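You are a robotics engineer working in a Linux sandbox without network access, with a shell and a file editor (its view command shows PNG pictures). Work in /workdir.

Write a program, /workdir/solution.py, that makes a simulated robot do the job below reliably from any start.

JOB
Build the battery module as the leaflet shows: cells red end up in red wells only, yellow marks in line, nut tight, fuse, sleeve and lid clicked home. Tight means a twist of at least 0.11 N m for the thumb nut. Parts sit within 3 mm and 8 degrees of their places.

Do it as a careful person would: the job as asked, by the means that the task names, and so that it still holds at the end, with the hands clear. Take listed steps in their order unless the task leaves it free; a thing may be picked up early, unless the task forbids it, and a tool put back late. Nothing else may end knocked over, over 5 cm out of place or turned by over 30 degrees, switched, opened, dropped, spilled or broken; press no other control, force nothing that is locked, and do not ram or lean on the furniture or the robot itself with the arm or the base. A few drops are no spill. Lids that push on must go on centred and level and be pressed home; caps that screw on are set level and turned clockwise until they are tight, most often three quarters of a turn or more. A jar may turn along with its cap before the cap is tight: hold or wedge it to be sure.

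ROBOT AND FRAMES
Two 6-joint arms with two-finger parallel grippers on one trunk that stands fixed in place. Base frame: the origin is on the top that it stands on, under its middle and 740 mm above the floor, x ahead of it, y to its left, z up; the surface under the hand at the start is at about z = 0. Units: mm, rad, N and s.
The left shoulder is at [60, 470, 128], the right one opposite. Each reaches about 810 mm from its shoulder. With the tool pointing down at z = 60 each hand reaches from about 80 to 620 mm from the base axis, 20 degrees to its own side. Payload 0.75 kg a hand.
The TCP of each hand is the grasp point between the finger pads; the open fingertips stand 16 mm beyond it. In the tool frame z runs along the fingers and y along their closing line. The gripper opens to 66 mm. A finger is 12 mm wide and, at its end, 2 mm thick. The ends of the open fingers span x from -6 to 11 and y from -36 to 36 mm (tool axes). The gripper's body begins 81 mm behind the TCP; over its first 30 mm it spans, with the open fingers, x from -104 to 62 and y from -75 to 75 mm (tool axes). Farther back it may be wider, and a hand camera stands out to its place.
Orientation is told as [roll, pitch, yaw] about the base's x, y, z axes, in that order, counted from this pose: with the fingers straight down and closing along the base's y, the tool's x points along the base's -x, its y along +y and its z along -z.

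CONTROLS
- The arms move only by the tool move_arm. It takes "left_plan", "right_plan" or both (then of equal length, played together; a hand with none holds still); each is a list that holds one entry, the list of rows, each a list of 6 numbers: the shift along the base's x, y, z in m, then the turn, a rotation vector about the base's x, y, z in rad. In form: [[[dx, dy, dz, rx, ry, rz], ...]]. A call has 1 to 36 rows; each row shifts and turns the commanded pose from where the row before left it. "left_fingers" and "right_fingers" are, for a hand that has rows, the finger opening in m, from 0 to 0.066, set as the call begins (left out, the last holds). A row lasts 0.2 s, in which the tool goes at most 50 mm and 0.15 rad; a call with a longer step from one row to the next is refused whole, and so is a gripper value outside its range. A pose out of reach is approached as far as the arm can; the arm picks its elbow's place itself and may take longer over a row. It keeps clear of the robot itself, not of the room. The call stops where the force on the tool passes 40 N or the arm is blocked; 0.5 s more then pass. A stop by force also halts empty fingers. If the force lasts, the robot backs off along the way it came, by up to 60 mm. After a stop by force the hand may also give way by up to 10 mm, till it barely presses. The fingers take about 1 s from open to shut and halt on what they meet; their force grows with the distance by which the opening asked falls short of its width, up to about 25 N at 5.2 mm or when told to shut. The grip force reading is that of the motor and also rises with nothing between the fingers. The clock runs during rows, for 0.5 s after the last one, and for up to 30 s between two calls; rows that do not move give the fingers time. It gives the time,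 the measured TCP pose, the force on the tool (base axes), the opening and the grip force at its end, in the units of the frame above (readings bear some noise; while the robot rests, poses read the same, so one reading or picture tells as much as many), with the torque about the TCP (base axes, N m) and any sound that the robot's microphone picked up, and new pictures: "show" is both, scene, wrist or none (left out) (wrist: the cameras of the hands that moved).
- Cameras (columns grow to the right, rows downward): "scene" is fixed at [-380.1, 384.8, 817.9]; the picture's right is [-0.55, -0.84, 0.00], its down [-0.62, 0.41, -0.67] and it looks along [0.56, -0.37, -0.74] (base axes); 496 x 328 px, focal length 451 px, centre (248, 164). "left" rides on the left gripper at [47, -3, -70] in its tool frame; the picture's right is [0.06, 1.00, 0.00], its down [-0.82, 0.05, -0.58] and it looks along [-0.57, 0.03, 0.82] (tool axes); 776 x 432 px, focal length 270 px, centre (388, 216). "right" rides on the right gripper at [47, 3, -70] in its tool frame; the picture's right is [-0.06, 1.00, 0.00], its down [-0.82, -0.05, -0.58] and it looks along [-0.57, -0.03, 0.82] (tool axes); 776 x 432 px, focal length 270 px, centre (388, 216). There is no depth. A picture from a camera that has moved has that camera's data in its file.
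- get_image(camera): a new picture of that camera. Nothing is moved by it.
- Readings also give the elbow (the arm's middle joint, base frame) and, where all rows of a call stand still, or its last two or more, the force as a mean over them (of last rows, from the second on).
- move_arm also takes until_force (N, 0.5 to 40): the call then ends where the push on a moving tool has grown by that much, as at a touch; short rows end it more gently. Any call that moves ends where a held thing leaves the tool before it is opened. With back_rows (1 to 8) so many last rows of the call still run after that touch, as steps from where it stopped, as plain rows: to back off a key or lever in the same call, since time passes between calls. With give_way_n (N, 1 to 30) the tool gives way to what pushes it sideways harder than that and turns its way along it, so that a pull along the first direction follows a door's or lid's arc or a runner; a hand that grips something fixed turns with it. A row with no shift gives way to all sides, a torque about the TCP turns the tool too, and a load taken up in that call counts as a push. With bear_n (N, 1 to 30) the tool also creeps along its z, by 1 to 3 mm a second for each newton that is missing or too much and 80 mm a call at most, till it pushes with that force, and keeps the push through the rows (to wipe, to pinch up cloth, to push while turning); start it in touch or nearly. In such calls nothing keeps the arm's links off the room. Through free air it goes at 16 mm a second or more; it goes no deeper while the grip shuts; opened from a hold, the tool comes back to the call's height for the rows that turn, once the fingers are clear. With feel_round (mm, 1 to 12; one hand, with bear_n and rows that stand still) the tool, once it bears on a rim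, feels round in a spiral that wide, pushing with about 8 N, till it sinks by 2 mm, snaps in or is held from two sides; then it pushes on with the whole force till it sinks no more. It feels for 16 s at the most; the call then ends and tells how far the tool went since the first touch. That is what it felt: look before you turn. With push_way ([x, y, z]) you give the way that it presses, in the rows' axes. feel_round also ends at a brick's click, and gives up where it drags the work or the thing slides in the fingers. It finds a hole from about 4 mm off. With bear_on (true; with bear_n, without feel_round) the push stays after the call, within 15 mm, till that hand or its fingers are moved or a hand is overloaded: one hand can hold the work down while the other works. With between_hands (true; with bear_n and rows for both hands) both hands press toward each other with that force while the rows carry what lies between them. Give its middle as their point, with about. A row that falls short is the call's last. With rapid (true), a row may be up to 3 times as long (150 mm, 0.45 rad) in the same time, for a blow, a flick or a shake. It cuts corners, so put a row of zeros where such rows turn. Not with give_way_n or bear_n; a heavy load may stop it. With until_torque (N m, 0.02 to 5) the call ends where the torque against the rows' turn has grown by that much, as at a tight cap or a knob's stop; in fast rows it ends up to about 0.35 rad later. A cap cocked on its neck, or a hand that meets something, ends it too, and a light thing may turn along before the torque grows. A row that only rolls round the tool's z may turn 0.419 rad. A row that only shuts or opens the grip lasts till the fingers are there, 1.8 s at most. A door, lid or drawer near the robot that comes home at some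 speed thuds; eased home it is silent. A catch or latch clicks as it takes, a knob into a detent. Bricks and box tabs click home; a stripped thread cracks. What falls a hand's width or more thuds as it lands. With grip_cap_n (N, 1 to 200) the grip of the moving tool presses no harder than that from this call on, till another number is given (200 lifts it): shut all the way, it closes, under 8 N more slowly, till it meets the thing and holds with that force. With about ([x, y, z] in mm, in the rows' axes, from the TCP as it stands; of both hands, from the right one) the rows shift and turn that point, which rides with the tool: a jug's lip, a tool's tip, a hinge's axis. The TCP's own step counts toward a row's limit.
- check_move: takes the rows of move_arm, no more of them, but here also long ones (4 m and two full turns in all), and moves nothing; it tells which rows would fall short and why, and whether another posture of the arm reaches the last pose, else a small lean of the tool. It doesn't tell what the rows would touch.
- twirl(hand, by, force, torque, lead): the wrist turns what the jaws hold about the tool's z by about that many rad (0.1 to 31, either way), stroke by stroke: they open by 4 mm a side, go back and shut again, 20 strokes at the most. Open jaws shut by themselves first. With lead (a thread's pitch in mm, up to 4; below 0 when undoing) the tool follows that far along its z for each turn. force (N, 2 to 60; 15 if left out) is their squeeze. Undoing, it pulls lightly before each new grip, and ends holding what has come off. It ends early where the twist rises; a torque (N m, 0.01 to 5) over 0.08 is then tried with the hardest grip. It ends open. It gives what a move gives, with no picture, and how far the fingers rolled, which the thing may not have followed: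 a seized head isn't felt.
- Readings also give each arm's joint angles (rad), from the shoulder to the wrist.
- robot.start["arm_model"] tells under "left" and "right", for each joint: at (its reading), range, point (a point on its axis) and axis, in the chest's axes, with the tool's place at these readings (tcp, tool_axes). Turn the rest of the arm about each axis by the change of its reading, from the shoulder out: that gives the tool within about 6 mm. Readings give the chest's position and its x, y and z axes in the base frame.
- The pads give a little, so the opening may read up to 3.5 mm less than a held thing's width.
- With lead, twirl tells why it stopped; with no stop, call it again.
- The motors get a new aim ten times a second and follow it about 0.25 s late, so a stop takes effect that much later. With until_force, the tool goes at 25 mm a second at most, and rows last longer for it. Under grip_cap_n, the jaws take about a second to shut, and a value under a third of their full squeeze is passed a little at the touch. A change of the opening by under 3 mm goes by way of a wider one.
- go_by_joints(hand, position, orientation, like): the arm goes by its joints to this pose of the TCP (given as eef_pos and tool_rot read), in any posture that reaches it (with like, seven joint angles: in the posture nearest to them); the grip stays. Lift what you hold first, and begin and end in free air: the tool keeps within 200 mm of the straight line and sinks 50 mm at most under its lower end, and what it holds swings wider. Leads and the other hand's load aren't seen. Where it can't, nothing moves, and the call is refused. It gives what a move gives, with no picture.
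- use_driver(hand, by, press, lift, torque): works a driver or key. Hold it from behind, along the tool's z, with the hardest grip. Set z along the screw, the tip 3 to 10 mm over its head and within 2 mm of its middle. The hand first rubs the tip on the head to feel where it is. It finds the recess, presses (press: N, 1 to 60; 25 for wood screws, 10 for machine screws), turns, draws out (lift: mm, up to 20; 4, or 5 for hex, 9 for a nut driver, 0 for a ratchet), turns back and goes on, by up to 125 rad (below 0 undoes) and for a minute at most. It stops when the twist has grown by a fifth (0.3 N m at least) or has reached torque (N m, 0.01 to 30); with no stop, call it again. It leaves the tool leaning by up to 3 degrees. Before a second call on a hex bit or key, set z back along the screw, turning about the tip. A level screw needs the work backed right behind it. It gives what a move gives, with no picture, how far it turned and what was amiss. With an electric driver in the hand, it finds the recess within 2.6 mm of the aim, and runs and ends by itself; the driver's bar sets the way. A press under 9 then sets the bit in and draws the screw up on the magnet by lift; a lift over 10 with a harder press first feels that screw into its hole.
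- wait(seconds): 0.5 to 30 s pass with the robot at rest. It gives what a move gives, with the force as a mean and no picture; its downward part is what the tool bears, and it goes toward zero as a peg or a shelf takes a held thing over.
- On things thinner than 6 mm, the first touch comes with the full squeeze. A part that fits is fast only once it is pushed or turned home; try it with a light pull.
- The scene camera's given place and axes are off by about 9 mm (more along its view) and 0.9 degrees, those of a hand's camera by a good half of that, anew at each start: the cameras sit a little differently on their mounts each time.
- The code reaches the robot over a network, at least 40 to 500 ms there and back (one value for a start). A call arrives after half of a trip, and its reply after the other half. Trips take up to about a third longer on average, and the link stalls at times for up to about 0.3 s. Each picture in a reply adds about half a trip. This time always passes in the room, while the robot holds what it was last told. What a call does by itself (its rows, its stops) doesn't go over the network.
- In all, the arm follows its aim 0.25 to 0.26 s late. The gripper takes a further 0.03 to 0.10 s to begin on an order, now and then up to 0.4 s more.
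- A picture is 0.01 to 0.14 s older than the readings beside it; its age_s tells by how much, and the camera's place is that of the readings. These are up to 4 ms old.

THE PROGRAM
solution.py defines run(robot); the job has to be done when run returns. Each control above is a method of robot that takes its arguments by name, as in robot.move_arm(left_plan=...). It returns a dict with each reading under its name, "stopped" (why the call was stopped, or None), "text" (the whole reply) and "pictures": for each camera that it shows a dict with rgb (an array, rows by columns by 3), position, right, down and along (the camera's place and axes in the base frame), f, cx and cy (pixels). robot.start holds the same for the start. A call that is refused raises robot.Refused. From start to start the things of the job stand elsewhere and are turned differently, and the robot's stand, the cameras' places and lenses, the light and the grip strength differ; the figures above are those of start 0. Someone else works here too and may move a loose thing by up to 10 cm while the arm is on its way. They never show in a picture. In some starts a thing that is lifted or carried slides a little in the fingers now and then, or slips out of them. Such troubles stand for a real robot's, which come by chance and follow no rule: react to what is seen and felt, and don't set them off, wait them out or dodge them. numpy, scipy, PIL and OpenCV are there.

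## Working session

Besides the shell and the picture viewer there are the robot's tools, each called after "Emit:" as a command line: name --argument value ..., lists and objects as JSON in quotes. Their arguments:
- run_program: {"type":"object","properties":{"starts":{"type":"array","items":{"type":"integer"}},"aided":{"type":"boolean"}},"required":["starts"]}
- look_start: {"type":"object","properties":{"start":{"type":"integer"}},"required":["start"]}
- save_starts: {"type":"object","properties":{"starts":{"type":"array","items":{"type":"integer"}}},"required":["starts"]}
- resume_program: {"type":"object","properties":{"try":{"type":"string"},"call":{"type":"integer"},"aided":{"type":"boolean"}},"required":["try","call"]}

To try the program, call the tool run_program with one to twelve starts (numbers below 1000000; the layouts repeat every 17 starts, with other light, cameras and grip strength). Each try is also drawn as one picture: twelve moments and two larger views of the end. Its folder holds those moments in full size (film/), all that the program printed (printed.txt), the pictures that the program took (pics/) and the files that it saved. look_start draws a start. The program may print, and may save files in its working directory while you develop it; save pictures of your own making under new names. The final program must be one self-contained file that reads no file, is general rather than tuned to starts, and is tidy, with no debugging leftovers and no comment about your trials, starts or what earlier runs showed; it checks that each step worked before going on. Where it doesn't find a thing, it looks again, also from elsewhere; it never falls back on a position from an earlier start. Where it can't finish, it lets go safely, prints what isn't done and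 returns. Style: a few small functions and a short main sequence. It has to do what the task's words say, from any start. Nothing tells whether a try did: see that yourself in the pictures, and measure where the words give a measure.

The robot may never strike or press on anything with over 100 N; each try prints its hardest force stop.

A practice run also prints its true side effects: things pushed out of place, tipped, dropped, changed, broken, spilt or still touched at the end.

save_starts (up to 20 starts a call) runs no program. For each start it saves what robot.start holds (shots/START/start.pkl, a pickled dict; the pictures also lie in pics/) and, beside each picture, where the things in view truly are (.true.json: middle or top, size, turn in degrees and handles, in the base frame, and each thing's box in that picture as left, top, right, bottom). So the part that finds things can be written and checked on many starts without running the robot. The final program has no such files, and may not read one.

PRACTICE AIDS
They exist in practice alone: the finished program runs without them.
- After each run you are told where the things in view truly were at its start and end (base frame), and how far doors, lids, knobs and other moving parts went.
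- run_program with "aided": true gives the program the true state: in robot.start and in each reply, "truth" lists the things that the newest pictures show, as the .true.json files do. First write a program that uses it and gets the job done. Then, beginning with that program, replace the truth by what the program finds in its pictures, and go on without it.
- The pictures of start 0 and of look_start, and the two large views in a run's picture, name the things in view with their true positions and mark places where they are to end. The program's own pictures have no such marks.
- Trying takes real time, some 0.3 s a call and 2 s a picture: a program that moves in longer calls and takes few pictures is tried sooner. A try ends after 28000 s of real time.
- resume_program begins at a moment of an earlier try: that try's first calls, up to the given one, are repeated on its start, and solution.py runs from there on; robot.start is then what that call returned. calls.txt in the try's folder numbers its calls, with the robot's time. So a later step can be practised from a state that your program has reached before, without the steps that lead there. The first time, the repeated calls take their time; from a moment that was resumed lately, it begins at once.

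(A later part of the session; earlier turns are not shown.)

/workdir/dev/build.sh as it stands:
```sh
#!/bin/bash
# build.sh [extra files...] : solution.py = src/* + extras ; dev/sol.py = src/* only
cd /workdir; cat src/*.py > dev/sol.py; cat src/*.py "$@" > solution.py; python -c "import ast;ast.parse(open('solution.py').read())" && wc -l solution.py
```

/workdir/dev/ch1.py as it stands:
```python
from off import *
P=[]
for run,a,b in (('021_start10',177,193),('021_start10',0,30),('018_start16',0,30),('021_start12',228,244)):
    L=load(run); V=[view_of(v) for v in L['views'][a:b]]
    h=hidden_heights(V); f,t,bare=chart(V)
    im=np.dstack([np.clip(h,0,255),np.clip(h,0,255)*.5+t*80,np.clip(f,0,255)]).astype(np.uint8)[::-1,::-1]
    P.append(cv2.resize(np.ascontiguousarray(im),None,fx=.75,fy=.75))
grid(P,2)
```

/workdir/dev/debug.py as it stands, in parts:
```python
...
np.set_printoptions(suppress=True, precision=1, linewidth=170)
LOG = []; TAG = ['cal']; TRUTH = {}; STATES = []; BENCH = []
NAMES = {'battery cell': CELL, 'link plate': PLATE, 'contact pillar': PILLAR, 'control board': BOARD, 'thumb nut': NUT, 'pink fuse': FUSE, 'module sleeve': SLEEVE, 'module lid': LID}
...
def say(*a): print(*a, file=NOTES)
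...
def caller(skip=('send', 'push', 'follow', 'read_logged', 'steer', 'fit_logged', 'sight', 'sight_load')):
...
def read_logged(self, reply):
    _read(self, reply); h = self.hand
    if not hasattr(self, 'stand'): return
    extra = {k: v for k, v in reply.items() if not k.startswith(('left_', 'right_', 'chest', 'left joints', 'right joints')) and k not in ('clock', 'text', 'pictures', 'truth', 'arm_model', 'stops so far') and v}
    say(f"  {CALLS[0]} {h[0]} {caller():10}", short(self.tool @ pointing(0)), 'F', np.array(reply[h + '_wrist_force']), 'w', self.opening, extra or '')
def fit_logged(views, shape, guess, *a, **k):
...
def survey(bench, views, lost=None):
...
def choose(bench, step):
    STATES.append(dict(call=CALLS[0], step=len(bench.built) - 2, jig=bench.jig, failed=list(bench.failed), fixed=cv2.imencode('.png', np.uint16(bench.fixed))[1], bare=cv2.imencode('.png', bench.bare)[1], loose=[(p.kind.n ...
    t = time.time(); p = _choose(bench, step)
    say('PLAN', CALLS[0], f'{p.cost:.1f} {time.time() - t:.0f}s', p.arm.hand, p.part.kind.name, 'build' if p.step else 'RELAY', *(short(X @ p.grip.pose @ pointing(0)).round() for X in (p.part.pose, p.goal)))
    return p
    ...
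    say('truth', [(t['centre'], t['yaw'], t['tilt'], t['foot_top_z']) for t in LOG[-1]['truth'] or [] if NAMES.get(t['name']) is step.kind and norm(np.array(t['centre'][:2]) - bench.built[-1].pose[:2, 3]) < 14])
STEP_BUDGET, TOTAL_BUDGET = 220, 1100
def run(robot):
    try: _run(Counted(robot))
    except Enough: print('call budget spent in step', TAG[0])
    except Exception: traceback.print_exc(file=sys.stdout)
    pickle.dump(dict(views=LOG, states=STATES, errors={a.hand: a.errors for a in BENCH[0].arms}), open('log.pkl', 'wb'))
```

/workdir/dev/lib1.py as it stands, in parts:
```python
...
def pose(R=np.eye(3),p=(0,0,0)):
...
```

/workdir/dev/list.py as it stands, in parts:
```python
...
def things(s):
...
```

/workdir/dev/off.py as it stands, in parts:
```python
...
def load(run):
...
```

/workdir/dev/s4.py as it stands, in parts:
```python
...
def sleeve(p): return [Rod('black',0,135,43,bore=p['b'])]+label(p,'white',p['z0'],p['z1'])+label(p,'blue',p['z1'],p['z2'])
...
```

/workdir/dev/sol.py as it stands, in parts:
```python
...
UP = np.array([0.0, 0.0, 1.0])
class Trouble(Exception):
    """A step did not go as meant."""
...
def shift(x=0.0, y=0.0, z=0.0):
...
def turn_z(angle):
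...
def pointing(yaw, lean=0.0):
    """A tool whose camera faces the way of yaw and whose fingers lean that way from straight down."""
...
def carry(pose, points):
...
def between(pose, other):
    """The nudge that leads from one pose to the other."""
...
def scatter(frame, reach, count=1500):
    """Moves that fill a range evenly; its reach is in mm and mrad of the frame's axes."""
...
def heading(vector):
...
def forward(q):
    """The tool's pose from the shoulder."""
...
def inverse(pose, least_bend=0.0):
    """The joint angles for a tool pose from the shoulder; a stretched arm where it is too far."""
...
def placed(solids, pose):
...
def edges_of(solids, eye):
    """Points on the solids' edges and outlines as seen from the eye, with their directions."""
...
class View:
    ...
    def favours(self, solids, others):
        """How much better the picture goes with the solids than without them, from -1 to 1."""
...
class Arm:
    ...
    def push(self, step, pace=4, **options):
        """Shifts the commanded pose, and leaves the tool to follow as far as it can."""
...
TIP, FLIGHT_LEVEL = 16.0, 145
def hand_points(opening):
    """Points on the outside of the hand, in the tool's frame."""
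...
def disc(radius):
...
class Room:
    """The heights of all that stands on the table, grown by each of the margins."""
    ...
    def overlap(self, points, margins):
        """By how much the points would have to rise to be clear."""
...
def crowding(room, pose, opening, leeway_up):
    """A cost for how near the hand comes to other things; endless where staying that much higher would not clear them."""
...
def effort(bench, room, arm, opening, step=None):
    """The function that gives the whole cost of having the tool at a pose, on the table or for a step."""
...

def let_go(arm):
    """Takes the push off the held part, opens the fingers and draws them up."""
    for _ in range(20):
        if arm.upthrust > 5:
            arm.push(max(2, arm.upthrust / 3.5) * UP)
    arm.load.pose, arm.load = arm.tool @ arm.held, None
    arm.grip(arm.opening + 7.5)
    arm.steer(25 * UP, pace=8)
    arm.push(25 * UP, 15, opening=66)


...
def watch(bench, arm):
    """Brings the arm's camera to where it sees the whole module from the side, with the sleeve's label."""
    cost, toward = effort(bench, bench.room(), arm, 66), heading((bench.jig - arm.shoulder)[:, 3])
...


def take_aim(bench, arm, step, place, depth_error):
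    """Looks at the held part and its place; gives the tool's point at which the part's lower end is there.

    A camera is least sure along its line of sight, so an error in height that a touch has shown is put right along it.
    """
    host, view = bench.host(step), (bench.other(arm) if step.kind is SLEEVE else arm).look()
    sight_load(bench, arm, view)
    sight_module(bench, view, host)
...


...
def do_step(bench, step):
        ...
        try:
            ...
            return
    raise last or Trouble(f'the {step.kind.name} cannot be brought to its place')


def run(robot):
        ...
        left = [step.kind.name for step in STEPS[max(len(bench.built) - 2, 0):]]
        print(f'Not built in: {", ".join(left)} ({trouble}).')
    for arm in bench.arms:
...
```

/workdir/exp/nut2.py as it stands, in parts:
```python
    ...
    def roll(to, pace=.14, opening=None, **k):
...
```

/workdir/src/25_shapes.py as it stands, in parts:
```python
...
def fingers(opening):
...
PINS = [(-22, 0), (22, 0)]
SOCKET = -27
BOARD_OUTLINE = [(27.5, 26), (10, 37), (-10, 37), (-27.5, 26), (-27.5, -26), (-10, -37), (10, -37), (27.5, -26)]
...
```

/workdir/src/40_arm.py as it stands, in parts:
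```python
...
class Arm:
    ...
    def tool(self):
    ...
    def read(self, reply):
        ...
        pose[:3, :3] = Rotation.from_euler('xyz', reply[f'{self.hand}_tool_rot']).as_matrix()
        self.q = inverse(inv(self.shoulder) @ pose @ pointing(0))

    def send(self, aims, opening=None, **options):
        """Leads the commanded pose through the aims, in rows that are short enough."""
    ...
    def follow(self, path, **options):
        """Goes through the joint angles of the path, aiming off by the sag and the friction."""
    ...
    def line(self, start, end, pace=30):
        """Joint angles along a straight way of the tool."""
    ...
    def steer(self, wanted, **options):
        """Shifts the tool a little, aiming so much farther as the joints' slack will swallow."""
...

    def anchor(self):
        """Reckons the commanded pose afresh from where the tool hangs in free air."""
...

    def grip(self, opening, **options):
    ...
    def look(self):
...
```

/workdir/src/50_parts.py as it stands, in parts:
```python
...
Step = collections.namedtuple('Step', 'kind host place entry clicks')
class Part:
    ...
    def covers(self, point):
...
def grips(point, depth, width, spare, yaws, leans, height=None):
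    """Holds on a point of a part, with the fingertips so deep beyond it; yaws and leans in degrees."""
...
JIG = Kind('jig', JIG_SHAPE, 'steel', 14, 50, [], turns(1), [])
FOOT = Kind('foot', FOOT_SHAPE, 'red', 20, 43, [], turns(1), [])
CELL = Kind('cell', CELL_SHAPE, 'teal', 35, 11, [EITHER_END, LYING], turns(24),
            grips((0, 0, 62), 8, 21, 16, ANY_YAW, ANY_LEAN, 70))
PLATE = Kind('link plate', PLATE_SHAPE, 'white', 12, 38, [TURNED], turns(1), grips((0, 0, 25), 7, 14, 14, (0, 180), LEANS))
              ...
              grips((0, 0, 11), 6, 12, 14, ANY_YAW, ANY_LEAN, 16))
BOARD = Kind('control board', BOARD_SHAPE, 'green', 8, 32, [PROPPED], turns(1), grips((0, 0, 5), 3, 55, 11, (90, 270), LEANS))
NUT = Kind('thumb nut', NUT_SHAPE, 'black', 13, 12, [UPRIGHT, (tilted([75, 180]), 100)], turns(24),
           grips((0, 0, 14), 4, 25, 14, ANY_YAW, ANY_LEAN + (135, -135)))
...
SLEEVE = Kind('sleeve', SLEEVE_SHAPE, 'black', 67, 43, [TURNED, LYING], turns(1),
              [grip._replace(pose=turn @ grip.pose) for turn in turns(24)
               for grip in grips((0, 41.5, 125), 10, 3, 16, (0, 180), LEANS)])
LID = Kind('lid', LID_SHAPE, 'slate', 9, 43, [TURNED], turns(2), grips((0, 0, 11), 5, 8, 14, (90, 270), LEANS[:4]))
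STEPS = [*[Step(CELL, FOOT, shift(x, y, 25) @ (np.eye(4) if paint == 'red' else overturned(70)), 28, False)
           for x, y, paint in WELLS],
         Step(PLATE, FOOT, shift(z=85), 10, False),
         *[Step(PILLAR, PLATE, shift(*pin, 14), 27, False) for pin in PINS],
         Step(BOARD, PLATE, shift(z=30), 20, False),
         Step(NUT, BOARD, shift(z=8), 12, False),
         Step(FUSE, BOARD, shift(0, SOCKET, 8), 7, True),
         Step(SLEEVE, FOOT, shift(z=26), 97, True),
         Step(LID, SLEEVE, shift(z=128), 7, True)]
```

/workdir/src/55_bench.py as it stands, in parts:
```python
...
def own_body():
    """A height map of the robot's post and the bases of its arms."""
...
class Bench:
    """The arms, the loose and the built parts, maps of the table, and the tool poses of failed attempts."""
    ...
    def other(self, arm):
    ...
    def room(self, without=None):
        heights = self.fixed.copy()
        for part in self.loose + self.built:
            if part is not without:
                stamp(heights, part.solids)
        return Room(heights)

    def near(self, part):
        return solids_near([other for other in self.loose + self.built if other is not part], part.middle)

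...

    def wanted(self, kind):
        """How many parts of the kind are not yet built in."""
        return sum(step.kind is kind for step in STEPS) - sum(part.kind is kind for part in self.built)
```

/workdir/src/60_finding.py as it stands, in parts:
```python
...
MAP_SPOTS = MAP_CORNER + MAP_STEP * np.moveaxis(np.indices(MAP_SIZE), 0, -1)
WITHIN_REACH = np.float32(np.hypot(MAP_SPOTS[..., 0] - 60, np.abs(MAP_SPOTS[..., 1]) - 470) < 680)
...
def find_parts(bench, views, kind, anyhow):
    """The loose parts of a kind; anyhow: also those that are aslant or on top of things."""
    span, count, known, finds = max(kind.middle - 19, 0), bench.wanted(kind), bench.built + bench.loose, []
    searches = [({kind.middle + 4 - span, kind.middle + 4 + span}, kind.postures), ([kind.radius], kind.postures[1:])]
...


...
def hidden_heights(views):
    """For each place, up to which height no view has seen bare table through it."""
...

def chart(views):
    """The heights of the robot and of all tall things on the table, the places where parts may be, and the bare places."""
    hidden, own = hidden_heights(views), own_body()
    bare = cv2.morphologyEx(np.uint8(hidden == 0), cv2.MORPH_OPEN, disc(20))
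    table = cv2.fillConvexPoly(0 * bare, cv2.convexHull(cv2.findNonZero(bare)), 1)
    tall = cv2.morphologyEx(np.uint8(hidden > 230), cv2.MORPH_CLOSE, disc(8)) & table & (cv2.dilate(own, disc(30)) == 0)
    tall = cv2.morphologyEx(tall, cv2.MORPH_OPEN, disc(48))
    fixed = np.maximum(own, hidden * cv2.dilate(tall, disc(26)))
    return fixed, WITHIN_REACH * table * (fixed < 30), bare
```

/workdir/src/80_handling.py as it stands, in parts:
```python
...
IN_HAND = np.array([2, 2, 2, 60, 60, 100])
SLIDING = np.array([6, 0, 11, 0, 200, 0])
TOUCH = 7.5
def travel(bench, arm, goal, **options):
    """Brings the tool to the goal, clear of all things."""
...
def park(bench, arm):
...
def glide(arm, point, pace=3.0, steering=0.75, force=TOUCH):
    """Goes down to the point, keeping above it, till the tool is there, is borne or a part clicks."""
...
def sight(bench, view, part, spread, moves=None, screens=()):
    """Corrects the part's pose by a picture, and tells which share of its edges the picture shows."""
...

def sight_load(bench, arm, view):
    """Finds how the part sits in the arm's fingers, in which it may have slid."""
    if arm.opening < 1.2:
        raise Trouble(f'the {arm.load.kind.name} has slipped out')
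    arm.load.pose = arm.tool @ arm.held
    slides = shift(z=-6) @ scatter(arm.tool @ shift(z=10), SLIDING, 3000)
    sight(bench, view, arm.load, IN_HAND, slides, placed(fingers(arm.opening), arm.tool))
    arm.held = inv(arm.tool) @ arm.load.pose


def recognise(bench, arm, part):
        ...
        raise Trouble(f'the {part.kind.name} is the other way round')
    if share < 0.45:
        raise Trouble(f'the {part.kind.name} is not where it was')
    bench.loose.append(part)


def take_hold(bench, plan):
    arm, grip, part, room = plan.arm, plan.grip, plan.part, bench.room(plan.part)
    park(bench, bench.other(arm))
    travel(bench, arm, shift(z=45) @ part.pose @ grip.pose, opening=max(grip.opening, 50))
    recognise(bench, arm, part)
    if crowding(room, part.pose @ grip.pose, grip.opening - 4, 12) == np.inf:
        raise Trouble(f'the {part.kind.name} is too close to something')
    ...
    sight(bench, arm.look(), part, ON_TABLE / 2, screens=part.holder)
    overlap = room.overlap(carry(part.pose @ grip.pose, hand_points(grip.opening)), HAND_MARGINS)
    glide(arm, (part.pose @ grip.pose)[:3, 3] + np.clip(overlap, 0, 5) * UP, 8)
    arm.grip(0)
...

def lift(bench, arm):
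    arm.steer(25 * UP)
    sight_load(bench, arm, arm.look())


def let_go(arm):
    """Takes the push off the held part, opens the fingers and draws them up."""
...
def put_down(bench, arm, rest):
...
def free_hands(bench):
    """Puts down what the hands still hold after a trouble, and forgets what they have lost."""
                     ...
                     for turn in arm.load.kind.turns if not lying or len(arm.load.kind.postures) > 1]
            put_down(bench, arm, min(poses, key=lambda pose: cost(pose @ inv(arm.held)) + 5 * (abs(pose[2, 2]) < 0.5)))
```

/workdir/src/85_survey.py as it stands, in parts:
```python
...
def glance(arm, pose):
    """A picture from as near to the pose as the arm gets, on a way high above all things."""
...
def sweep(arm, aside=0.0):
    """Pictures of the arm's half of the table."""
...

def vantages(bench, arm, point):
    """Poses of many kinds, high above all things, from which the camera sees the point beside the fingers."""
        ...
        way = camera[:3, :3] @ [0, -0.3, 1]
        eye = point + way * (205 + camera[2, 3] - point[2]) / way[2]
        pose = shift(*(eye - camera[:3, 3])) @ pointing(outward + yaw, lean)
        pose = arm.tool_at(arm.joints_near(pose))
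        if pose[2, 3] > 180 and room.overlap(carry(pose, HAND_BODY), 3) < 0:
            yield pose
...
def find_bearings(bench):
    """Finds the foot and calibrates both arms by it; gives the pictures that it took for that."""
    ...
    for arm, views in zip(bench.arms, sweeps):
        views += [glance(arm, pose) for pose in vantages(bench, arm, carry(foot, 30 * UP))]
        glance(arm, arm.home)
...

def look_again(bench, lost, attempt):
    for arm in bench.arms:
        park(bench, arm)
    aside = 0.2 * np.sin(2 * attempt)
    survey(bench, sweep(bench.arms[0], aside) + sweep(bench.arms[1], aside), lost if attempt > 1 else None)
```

View /workdir/tmp/a.png

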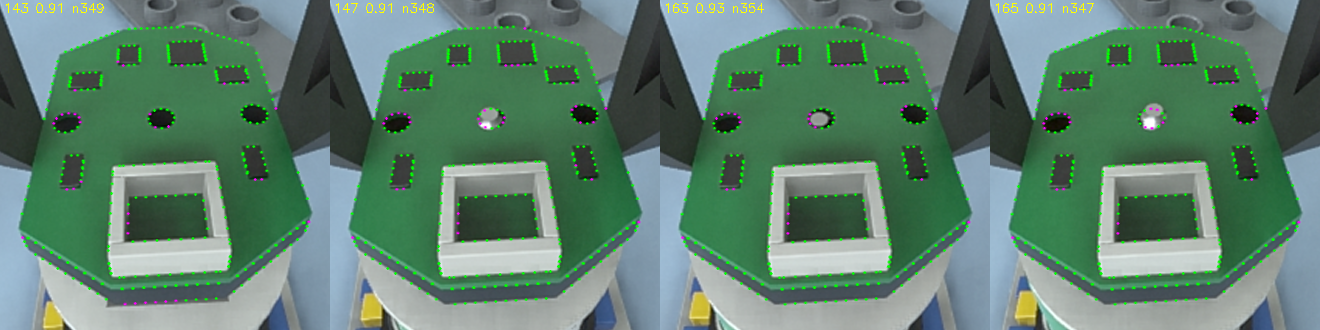

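```bash
cd /workdir && python - <<'E'
def sub(p, a, b):
    s = open(p).read(); assert s.count(a) == 1, (p, a, s.count(a)); open(p, 'w').write(s.replace(a, b))
p = 'src/60_finding.py'; s = open(p).read()
s = s[:s.index('def chart(views):')] + '''def chart(views):
    """The heights of the robot and of the tall things at the back, the places where parts may be, and the bare places."""
    hidden, fixed, ahead = hidden_heights(views), own_body(), MAP_SPOTS[..., 0]
    bare = cv2.morphologyEx(np.uint8(hidden == 0), cv2.MORPH_OPEN, disc(20))
    table = cv2.fillConvexPoly(0 * bare, cv2.convexHull(cv2.findNonZero(bare)), 1)
    tall = cv2.morphologyEx(np.uint8(hidden > 150), cv2.MORPH_CLOSE, disc(8)) & cv2.erode(table, disc(16)) & (ahead > 400)
    count, labels, boxes, _ = cv2.connectedComponentsWithStats(cv2.morphologyEx(tall, cv2.MORPH_OPEN, disc(24)))
    for label in range(1, count):
        if ahead[labels == label].max() > 620:
            leans_back = boxes[label, cv2.CC_STAT_WIDTH] * MAP_STEP > 330
            depth = MAP_STEP * np.cumsum(np.cumsum(labels == label, 0) > 0, 0)
            fixed = np.maximum(fixed, np.float32(np.minimum(depth * (2.2 if leans_back else 200), 320)))
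    return fixed, WITHIN_REACH * table * (fixed < 13), bare
'''
open(p, 'w').write(s)
sub(p, '''    """The loose parts of a kind; anyhow: also those that are aslant or on top of things."""
    span, count, known, finds = max(kind.middle - 19, 0), bench.wanted(kind), bench.built + bench.loose, []''',
'''    """The missing parts of a kind; anyhow: also those that are aslant or on top of things."""
    span, count, known, finds = max(kind.middle - 19, 0), bench.missing(kind), bench.built + bench.loose, []''')
p = 'src/55_bench.py'
sub(p, '''    def wanted(self, kind):
        """How many parts of the kind are not yet built in."""
        return sum(step.kind is kind for step in STEPS) - sum(part.kind is kind for part in self.built)

''', '''    def missing(self, kind):
        """How many parts of the kind are neither built in nor found."""
        return sum(step.kind is kind for step in STEPS) - sum(part.kind is kind for part in self.built + self.loose)
''')
sub(p, '''        heights = self.fixed.copy()
''', '''        """What the hand has to keep clear of while it handles a part; the table is no higher than that part is seen."""
        heights = self.fixed.copy()
''')
sub(p, '''        return Room(heights)''', '''        if without:
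            heights[heights == 0] = min(edges_of(without.solids, 1e5 * UP)[0][:, 2].min(), 0)
        return Room(heights)''')
p = 'src/50_parts.py'
sub(p, "grips((0, 0, 5), 3, 55, 11,", "grips((0, 0, 5), 4, 55, 11,")
sub(p, "Step(NUT, BOARD, shift(z=8), 12, False)", "Step(NUT, BOARD, shift(z=8 + THREAD), 6, False)")
sub(p, "Step(SLEEVE, FOOT, shift(z=26), 97, True),\n         Step(LID, SLEEVE, shift(z=128), 7, True)]", "Step(SLEEVE, FOOT, shift(z=26), 7, True),\n         Step(LID, SLEEVE, shift(z=128), 7, True)]\nSLEEVE_OVER_STACK = Step(SLEEVE, PLATE, shift(z=-59), 97, False)")
sub('src/25_shapes.py', "SOCKET = -27", "SOCKET, THREAD = -27, 6")
p = 'src/40_arm.py'
sub(p, '''        self.q = inverse(inv(self.shoulder) @ pose @ pointing(0))
''', '''        self.q = inverse(inv(self.shoulder) @ pose @ pointing(0))
        self.twist = pose[:3, 2] @ reply[f'{self.hand}_ft_torque']
''')
sub(p, '''    def anchor(self):''', '''    def roll(self, angle, **options):
        """Turns the last joint alone, to the angle or till it is stopped; gives the torque against a clockwise turn."""
        *others, start = inverse(self.aim)
        angles = np.linspace(start, angle, int(abs(angle - start) / 0.14) + 2)[1:]
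        try:
            self.send([forward([*others, each]) for each in (*angles, angle, angle)], **options)
        except Trouble:
            self.send([forward([*others, self.q[5]])] * 2)
        return self.twist

    def anchor(self):''')
p = 'src/80_handling.py'
sub(p, '''    if share < 0.45:
        raise''', '''    if share < 0.45:
        bench.loose += find_parts(bench, [view], part.kind, False)
        raise''')
sub(p, '''    arm, grip, part, room = plan.arm, plan.grip, plan.part, bench.room(plan.part)
''', '''    arm, grip, part = plan.arm, plan.grip, plan.part
''')
sub(p, "if crowding(room, part.pose", "if crowding(bench.room(part), part.pose")
sub(p, '''    overlap = room.overlap(carry(part.pose @ grip.pose, hand_points(grip.opening)), HAND_MARGINS)
    glide(arm, (part.pose @ grip.pose)[:3, 3] + np.clip(overlap, 0, 5) * UP, 8)''', '''    overlap = bench.room(part).overlap(carry(part.pose @ grip.pose, hand_points(grip.opening)), HAND_MARGINS)
    glide(arm, (part.pose @ grip.pose)[:3, 3] + np.clip(overlap, 0, part.kind.middle / 7) * UP, 8)''')
sub(p, '''    arm.steer(25 * UP)
    sight_load(bench, arm, arm.look())
''', '''    arm.steer(25 * UP)
    sight_load(bench, arm, arm.look())
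''')
sub(p, '''    """Finds how the part sits in the arm's fingers, in which it may have slid."""
''', '''    """Finds how the part sits in the arm's fingers, in which it may have slid; only the other arm can see the sleeve."""
''')
sub(p, '''    slides = shift(z=-6) @ scatter(arm.tool @ shift(z=10), SLIDING, 3000)
    sight(bench, view, arm.load, IN_HAND, slides, placed(fingers(arm.opening), arm.tool))
    arm.held = inv(arm.tool) @ arm.load.pose
''', '''    if arm.load.kind is not SLEEVE or view.arm is not arm:
        slides = shift(z=-6) @ scatter(arm.tool @ shift(z=10), SLIDING, 3000)
        sight(bench, view, arm.load, IN_HAND, slides, placed(fingers(arm.opening), arm.tool))
        arm.held = inv(arm.tool) @ arm.load.pose
''')
sub(p, '''            put_down(bench, arm, min(poses, key=lambda pose: cost(pose @ inv(arm.held)) + 5 * (abs(pose[2, 2]) < 0.5)))''',
'''            rest = min(poses, key=lambda pose: cost(pose @ inv(arm.held)) + 5 * (abs(pose[2, 2]) < 0.5))
            with bench.attempting(rest @ inv(arm.held)):
                park(bench, bench.other(arm))
                put_down(bench, arm, rest)''')
sub('src/55_bench.py', '''    def near(self, part):''', '''    @contextlib.contextmanager
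    def attempting(self, *poses):
        """If what is done with these tool poses fails, they are shunned from then on."""
        self.failed += poses
        yield
        del self.failed[-len(poses):]

    def near(self, part):''')
p = 'src/85_survey.py'
sub(p, '''def look_again(bench, lost, attempt):
    for arm in bench.arms:
        park(bench, arm)
    aside = 0.2 * np.sin(2 * attempt)
    survey(bench, sweep(bench.arms[0], aside) + sweep(bench.arms[1], aside), lost if attempt > 1 else None)
''', '''def look_again(bench, step, attempt):
    """Looks for the step's lost part from new places; it may also have fallen into its own place."""
    for arm in bench.arms:
        park(bench, arm)
    views = [view for arm in bench.arms for view in sweep(arm, 0.2 * np.sin(2 * attempt))]
    arm, part = bench.arms[int(bench.jig[1, 3] < 0)], Part(step.kind, bench.host(step).pose @ step.place)
    closer = [glance(arm, pose) for pose in vantages(bench, arm, part.middle, 240)]
    if np.median([shows(bench, view, part) for view in closer or views]) > 0.15:
        bench.built.append(part)
    survey(bench, views + closer, step.kind if attempt > 1 else None)
    if part in bench.built and (step.clicks or step.kind is NUT):
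        bench.loose.append(bench.built.pop())
''')
sub(p, "def vantages(bench, arm, point):", "def vantages(bench, arm, point, height):")
sub(p, "(205 + camera", "(height + camera")
sub(p, "pose[2, 3] > 180 and", "pose[2, 3] > height - 25 and")
sub(p, "carry(foot, 30 * UP))]", "carry(foot, 30 * UP), 205)]")
sub('src/80_handling.py', '''def sight_load(''', '''def shows(bench, view, part):
    """How plainly the view shows the part just there, and no higher; below zero where it speaks against that."""
    others = bench.near(part)
    return min(view.favours(part.solids, others), 0.15 - view.favours(placed(part.solids, shift(z=10)), others + part.solids))


def sight_load(''')
E
cat > src/90_building.py <<'E'


# ---------------------------------------------------------------- building

IN_VIEW = np.array([1.5, 1.5, 1, 6, 6, 8])
IN_MODULE = np.array([1.5, 1.5, 0.15, 2, 2, 30])
# offsets to try at a mouth: along x and y, and a turn
SEARCH = [(0, 0, 0)] * 2 + [(radius * np.cos(2.4 * k), radius * np.sin(2.4 * k), 0.025 * radius * np.sin(1.7 * k))
                            for k, radius in enumerate(np.linspace(0.5, 1.5, 8))]
PRESS, STROKE, TIGHT = 24, 2.3, 0.18


def observer(bench, arm, step):
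    return bench.other(arm) if step.kind is SLEEVE else arm


def sight_module(bench, view, host=None, spread=IN_MODULE):
    """Finds the jig in the view, and then the host on it; what is built on them moves along."""
    for part in filter(None, (bench.built[0], host)):
        before = part.pose
        if part.kind is JIG:
            part.pose = bench.jig
        sight(bench, view, part, IN_VIEW if part.kind is JIG else spread)
        for rider in bench.built[bench.built.index(part) + 1:]:
            rider.pose = part.pose @ inv(before) @ rider.pose


def watch(bench, arm):
    """Brings the arm's camera to where it sees the whole module from the side, with the sleeve's label."""
    cost, toward = effort(bench, bench.room(), arm, 66), heading((bench.jig - arm.shoulder)[:, 3])
    poses = [shift(*bench.jig[:2, 3]) @ turn_z(toward + aside * arm.side) @ shift(-distance, 0, 190) @ pointing(0, lean)
             for aside in (0.2, 0.4, 0, 0.6, -0.3) for distance in (215, 190) for lean in (0.95, 0.8)]
    travel(bench, arm, min(poses, key=lambda pose: cost(pose) + 5 * -pose[2, 2] + 3 * (pose[0, 2] < 0.1)), opening=66)


def take_aim(bench, arm, step, depth_error=0.0, spread=IN_MODULE):
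    """Looks at the held part and its place; gives the tool's point at which the part's lower end is there.

    A camera is least sure along its line of sight, so an error in height that a touch has shown is put right along it.
    """
    host, view = bench.host(step), observer(bench, arm, step).look()
    sight_load(bench, arm, view)
    sight_module(bench, view, host, spread)
    lower_end = 2 * step.kind.middle * UP * (step.place[2, 2] < 0)
    seen = carry(arm.load.pose, lower_end)
    ray = seen - view.eye
    return arm.tool[:3, 3] + carry(host.pose @ step.place, lower_end) - seen + depth_error * ray / min(ray[2], -50)


def above(bench, arm, step, height, turn=0.0):
    """The tool's pose that has the held part so high above the mouth of its place."""
    return shift(z=step.entry + height) @ bench.host(step).pose @ step.place @ turn_z(turn) @ inv(arm.held)


def line_up(bench, arm, step, offset, turn, depth_error):
    """Brings the held part square above the mouth of its place; gives the tool's point at the seat."""
    for _ in range(3):
        arm.follow(arm.line(arm.tool, above(bench, arm, step, 17, turn), 5))
        seat = take_aim(bench, arm, step, depth_error)
        if norm(between(arm.tool, above(bench, arm, step, 17, turn))[3:]) < 0.035:
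            break
    glide(arm, seat + offset + (step.entry + 6) * UP, 4)
    return take_aim(bench, arm, step, depth_error, IN_MODULE / 4) + offset


def insert(bench, arm, step, stop=-4.0):
    """Brings the held part into its place, down to stop mm above its seat, and presses it home if it is to click."""
    depth_error, clicks, wide = 0.0, arm.clicks, step.kind is SLEEVE
    for x, y, turn in SEARCH:
        seat = line_up(bench, arm, step, np.array([x, y, 0]) * (2 if wide else 1), turn, depth_error)
        glide(arm, seat + (step.entry - 4) * UP, 2.5)
        if arm.tool[2, 3] - seat[2] < step.entry - 2 and arm.clicks == clicks:
            glide(arm, seat + stop * UP, *((7, 0.5) if wide else (3, 0.75) if step.kind is BOARD else (5, 0)), TOUCH + 4)
        level = arm.tool[2, 3] - seat[2]
        say('   level', round(level, 1), 'offset', np.array([x, y]), 'miss', arm.tool[:2, 3] - seat[:2], 'error', round(depth_error, 1))
        down = level < max(stop, 0) + 3.8
        if down and step.clicks and arm.clicks == clicks:
            glide(arm, arm.tool[:3, 3] - 9 * UP, 4, 0.75, PRESS)
        if arm.clicks > clicks if step.clicks else down:
            return
        if abs(level - step.entry) < 4.5 and not wide:
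            depth_error += level - step.entry
    raise Trouble(f'the {step.kind.name} does not go home')


def is_tight(arm, friction):
    """Turns on in small steps, and tells whether the twist rises well above what is asked."""
    twists = []
    while len(twists) < 14 and arm.q[5] < 2.75:
        twists.append(arm.roll(inverse(arm.aim)[5] + 0.05) - friction)
        if sum(twists[-3:]) > 3 * TIGHT:
            return True
    return False


def tighten(arm):
    """Screws the held nut down stroke by stroke till it is tight, and lets go of it."""
    low, frictions, tight = arm.tool[:3, 3] - THREAD * UP, [], False
    for _ in range(14):
        arm.roll(STROKE, until_torque=0.1)
        tight = bool(frictions) and arm.q[5] < STROKE - 0.1 and is_tight(arm, np.mean(frictions))
        if tight or arm.opening < 15:
            break
        arm.grip(36)
        glide(arm, low)
        frictions.append(-arm.roll(-STROKE))
        arm.grip(0)
    arm.roll(arm.q[5] - 0.14)
    let_go(arm)
    return tight


def bring_in(bench, arm, step):
    lift(bench, arm)
    if step.kind is SLEEVE:
        travel(bench, arm, above(bench, arm, SLEEVE_OVER_STACK, 50))
        watch(bench, bench.other(arm))
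        take_aim(bench, arm, SLEEVE_OVER_STACK)
        insert(bench, arm, SLEEVE_OVER_STACK, 36)
    else:
        travel(bench, arm, above(bench, arm, step, 28))
    take_aim(bench, arm, step)
    hand = carry(above(bench, arm, step, -step.entry), hand_points(arm.opening + 7))
    drop = bench.room(arm.load).overlap(hand, HAND_MARGINS) if step.kind is CELL else 0
    insert(bench, arm, step, drop if drop > 0 else -4)


def build_in(bench, plan):
    """Brings the held part to its place, fastens it and makes sure that it stays there."""
    arm, part, host = plan.arm, plan.part, bench.host(plan.step)
    step = plan.step._replace(place=inv(host.pose) @ plan.goal)
    if part.kind is not NUT or not part.covers(plan.goal[:3, 3]):
        bring_in(bench, arm, step)
    if part.kind is NUT:
        done = tighten(arm)
        part.pose = host.pose @ step.place @ shift(z=-THREAD)
    else:
        let_go(arm)
        view = observer(bench, arm, step).look()
        sight_module(bench, view)
        part.pose = host.pose @ step.place
        say('   shows', shows(bench, view, part))
        done = step.clicks or shows(bench, view, part) > -0.05
    bench.loose.remove(part)
    if not done:
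        raise Trouble(f'the {part.kind.name} does not stay at its place')
    bench.built.append(part)


def carry_out(bench, plan):
    with bench.attempting(plan.part.pose @ plan.grip.pose, plan.goal @ plan.grip.pose):
        take_hold(bench, plan)
        if plan.step:
            build_in(bench, plan)
        else:
            lift(bench, plan.arm)
            put_down(bench, plan.arm, plan.goal)


def do_step(bench, step):
    count, last = len(bench.built), None
    for attempt in range(12):
        try:
            free_hands(bench)
            if bench.missing(step.kind) > 0:
                look_again(bench, step, attempt)
            if len(bench.built) == count:
                carry_out(bench, choose(bench, step))
        except Trouble as trouble:
            last = trouble
        if len(bench.built) > count:
            return
    raise last or Trouble(f'the {step.kind.name} cannot be brought to its place')


def run(robot):
    bench = Bench(robot)
    try:
        survey(bench, find_bearings(bench))
        for step in STEPS:
            do_step(bench, step)
    except Trouble as trouble:
        left = [step.kind.name for step in STEPS[max(len(bench.built) - 2, 0):]]
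        print(f'Not built in: {", ".join(left)} ({trouble}).')
    for arm in bench.arms:
        with contextlib.suppress(Trouble):
            free_hands(bench)
            park(bench, arm)
E
python - <<'E'
p='/workdir/dev/debug.py'; s=open(p).read()
s=s.replace("""    extra = {k: v""","""    MOVES.append((CALLS[0], h, caller(), inverse(self.aim), self.q.copy(), self.slack.copy(), reply[h + '_wrist_force'], reply[h + '_ft_torque'], bool(reply['stopped'])))
    extra = {k: v""").replace("LOG = []; ","LOG = []; MOVES = []; ").replace("states=STATES,","states=STATES, moves=MOVES,").replace("'w', self.opening, extra","'w', self.opening, f'tw {self.twist:.2f}' * (caller() == 'roll'), extra")
s=s.replace("step=len(bench.built) - 2, jig","step=len(bench.built) - 2, arms=[dict(aim=a.aim, slack=a.slack, errors=a.errors, given_mount=a.given_mount) for a in bench.arms], table=cv2.imencode('.png', np.uint8(bench.table))[1], jig").replace("STEP_BUDGET, TOTAL_BUDGET = 220, 1100","STEP_BUDGET, TOTAL_BUDGET = 200, 900")
open(p,'w').write(s)
E
cd dev; sed -i 's/out.append(f"{st}:{view.favours(me.solids,oth):.2f}\/{v\[.fits.\]\[2\]\[3\]:.2f}")/out.append(f"{st}:{view.favours(placed(me.solids,shift(z=10)),oth+me.solids):.2f}|{view.favours(me.solids,oth+placed(me.solids,shift(z=-10))):.2f}")/' s1.py; python s1.py 021_start{0,3,5,7,10,12} | grep present; python ch1.py; cat p1.py | head -50; cat par.sh
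```

```text
021_start0 present 0:-0.50|0.44 1:-0.45|0.52 2:-0.40|0.49 3:-0.69|0.54 4:-0.20|0.42 5:-0.51|0.52 6:-0.59|0.49 7:-0.35|0.49 8:-0.36|0.38 9:-0.30|0.24
021_start3 present 0:-0.49|0.32 1:-0.61|0.54 2:-0.38|0.52 3:-0.61|0.48
021_start5 present 0:-0.53|0.51 1:-0.59|0.51 2:-0.42|0.52 3:-0.47|0.52 4:-0.55|0.55 5:-0.28|0.65 6:-0.36|0.72 7:-0.32|0.47 8:-0.06|0.37 9:-0.31|0.29 10:-0.22|0.56 11:-0.30|0.49 12:0.28|0.62
021_start7 present 0:-0.56|0.42 1:-0.70|0.53 2:-0.45|0.50 3:-0.22|0.43 4:-0.23|0.58 5:-0.22|0.44 6:-0.68|0.46 7:-0.36|0.49 8:-0.38|0.45 9:-0.26|0.33 10:-0.58|0.42 11:-0.44|0.31 12:0.48|0.58
021_start10 present 0:-0.50|0.47 1:-0.41|0.48 2:-0.40|0.51 3:-0.43|0.49 4:-0.20|0.48 5:-0.38|0.49 6:-0.53|0.58 7:-0.36|0.49 8:-0.30|0.56 9:-0.56|0.27 10:-0.56|0.64 11:0.34|0.56
021_start12 present 0:-0.41|0.41 1:-0.36|0.45 2:-0.47|0.54 3:-0.51|0.48 4:-0.20|0.47 5:-0.37|0.51 6:-0.51|0.47 7:-0.28|0.45 8:-0.28|0.13 9:-0.16|0.54 10:-0.40|0.46 11:0.13|0.49 12:0.59|0.59
"""offline planner test on true layouts"""
from off import *
from list import things
K={'battery cell': CELL, 'link plate': PLATE, 'contact pillar': PILLAR, 'control board': BOARD, 'thumb nut': NUT, 'pink fuse': FUSE, 'module sleeve': SLEEVE, 'module lid': LID}
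def tpose(t):
    k=K[t['name']]; X=shift(*t['centre'][:2],t['foot_top_z'][0])@turn_z(np.radians(t['yaw']+90))
    if 60<t['tilt']<120: return X@shift(z=k.radius)@turn_y(np.pi/2)@shift(z=-k.middle)
    if k is BOARD and t['tilt']: return X@shift(z=30*np.sin(np.radians(t['tilt'])))@turn_y(np.radians(t['tilt']))
    return X@overturned(70) if t['tilt']>170 else X
def true_bench(T):
    b=Bench.__new__(Bench); b.arms=[fake_arm(h,[]) for h in ('left','right')]; b.failed=[]; b.fixed=own_body(); low=own_body()
    c=[t for t in T if t['name']=='module foot'][0]['centre']; b.jig=shift(c[0]+4,c[1]); b.built=[Part(JIG,b.jig),Part(FOOT,b.jig)]
    b.loose=[Part(K[t['name']],tpose(t)) for t in T if t['name'] in K]
    for t in T:
        if t['name'] not in K and t['name']!='module foot':
            S=placed([Block('black',0,t['foot_top_z'][1],oblong(*t['size'][:2]))],shift(*t['centre'][:2])@turn_z(np.radians(t['yaw'])))
            stamp(low,S)
            if t['foot_top_z'][1]>100: stamp(b.fixed,S)
    b.bare=np.uint8((low<1)&(MAP_SPOTS[...,0]>-90)&(MAP_SPOTS[...,0]<480)); return b
def play(b,name):
    out=[]; t0=time.time()
    for step in STEPS[len(b.built)-2:]:
        s=step.kind.name.split()[-1][:2]+':'
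        for k in range(4):
            try: p=choose(b,step)
            except Trouble: s+='NONE'; b.built.append(Part(step.kind,b.host(step).pose@step.place)); break
            lean=lambda X:round(np.degrees(np.arcsin(-(X@p.grip.pose)[2,0])))
            s+=f"{p.arm.hand[0]}{p.cost:.0f}"+(f"({lean(p.part.pose)}>{lean(p.goal)})" if max(abs(lean(p.goal)),abs(lean(p.part.pose)))>20 else '')+('' if p.step else ('' if p.part.kind is step.kind else p.part.kind.name)+'=>'); p.part.pose=p.goal
            if p.step: b.loose.remove(p.part); b.built.append(p.part); break
        out.append(s)
    print(name,b.jig[:2,3].round(),f'{time.time()-t0:.0f}s',' '.join(out).replace('ce:',''))
if __name__=='__main__':
  for s in sys.argv[1:]:
    if s.isdigit(): b=true_bench(things(int(s))); print('missing',[k.name for k in K.values() if sum(p.kind is k for p in b.loose)<b.wanted(k)],end=' ')
    else:
        L,V,foot,T=surveyed(s); b=true_bench(T); b.arms=[L['arms'][h] for h in ('left','right')]; b.jig=foot; b.built=[Part(JIG,foot),Part(FOOT,foot)]; t=time.time(); survey(b,V)
        sl=[p for p in b.loose if p.kind is SLEEVE][0]; print(len(b.loose),round(time.time()-t),'s label',round((np.degrees(heading(sl.pose[:,0]))-[t for t in T if t['name']=='module sleeve'][0]['yaw']-90+180)%360-180),end=' ')
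    play(b,s)
#!/bin/bash
# par.sh script run... : two at a time
export OMP_NUM_THREADS=1 OPENBLAS_NUM_THREADS=1; s=$1; shift
printf '%s\n' "$@" | xargs -P2 -I{} sh -c "python $s {} > ../tmp/out_{} 2>&1"; for r in "$@"; do cat ../tmp/out_$r; done
```

View /workdir/tmp/a.png

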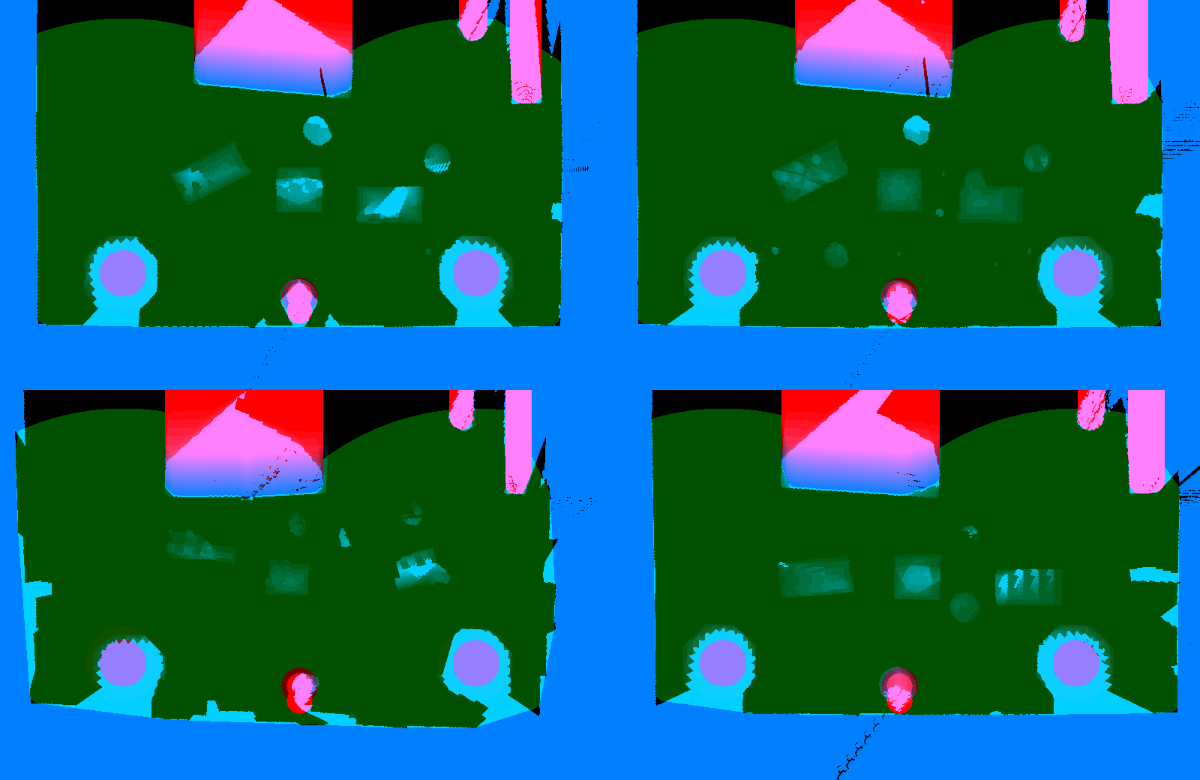

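```bash
cd /workdir && cat > dev/ed.py <<'E'
def sub(p, a, b):
    import glob
    p = glob.glob(f'/workdir/src/{p}*')[0] if '/' not in p else p
    s = open(p).read(); assert s.count(a) == 1, (p, a, s.count(a)); open(p, 'w').write(s.replace(a, b))
E
cd dev && python - <<'E'
from ed import sub
sub('90','''def tighten(arm):
    """Screws the held nut down stroke by stroke till it is tight, and lets go of it."""
    low, frictions, tight = arm.tool[:3, 3] - THREAD * UP, [], False
''','''def tighten(arm, height):
    """Screws the held nut down in strokes with the tool at that height, lets go of it and tells whether it is tight."""
    point, frictions, tight = np.r_[arm.tool[:2, 3], height], [], False
    ease(arm, 7)
''')
sub('90','''        glide(arm, low)
        frictions.append(-arm.roll(-STROKE))
''','''        if norm(point - arm.tool[:3, 3]) > 1.8:
            arm.steer(0.7 * (point - arm.tool[:3, 3]))
        frictions.append(-arm.roll(-STROKE))
''')
sub('90',"done = tighten(arm)","done = tighten(arm, plan.goal[2, 3] + TIP + 6)")
sub('80','''def let_go(arm):
    """Takes the push off the held part, opens the fingers and draws them up."""
    for _ in range(20):
        if arm.upthrust > 5:
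            arm.push(max(2, arm.upthrust / 3.5) * UP)
''','''def ease(arm, force):
    """Lessens the tool's push on what bears it to that force."""
    for _ in range(20):
        if arm.upthrust > force:
            arm.push(max(2, arm.upthrust / 3.5) * UP)


def let_go(arm):
    """Takes the push off the held part, opens the fingers and draws them up."""
    ease(arm, 5)
''')
sub('/workdir/dev/p1.py',"sum(p.kind is k for p in b.loose)<b.wanted(k)","b.missing(k)")
E
cd .. && dev/build.sh dev/debug.py && cd dev && (./par.sh p1.py 018_start{16,2,1,14} > ../tmp/p1.txt 2>&1 &) ; python -m pyflakes ../solution.py 2>&1 | head
```

```text
1620 solution.py
python3.13: No module named pyflakes
```

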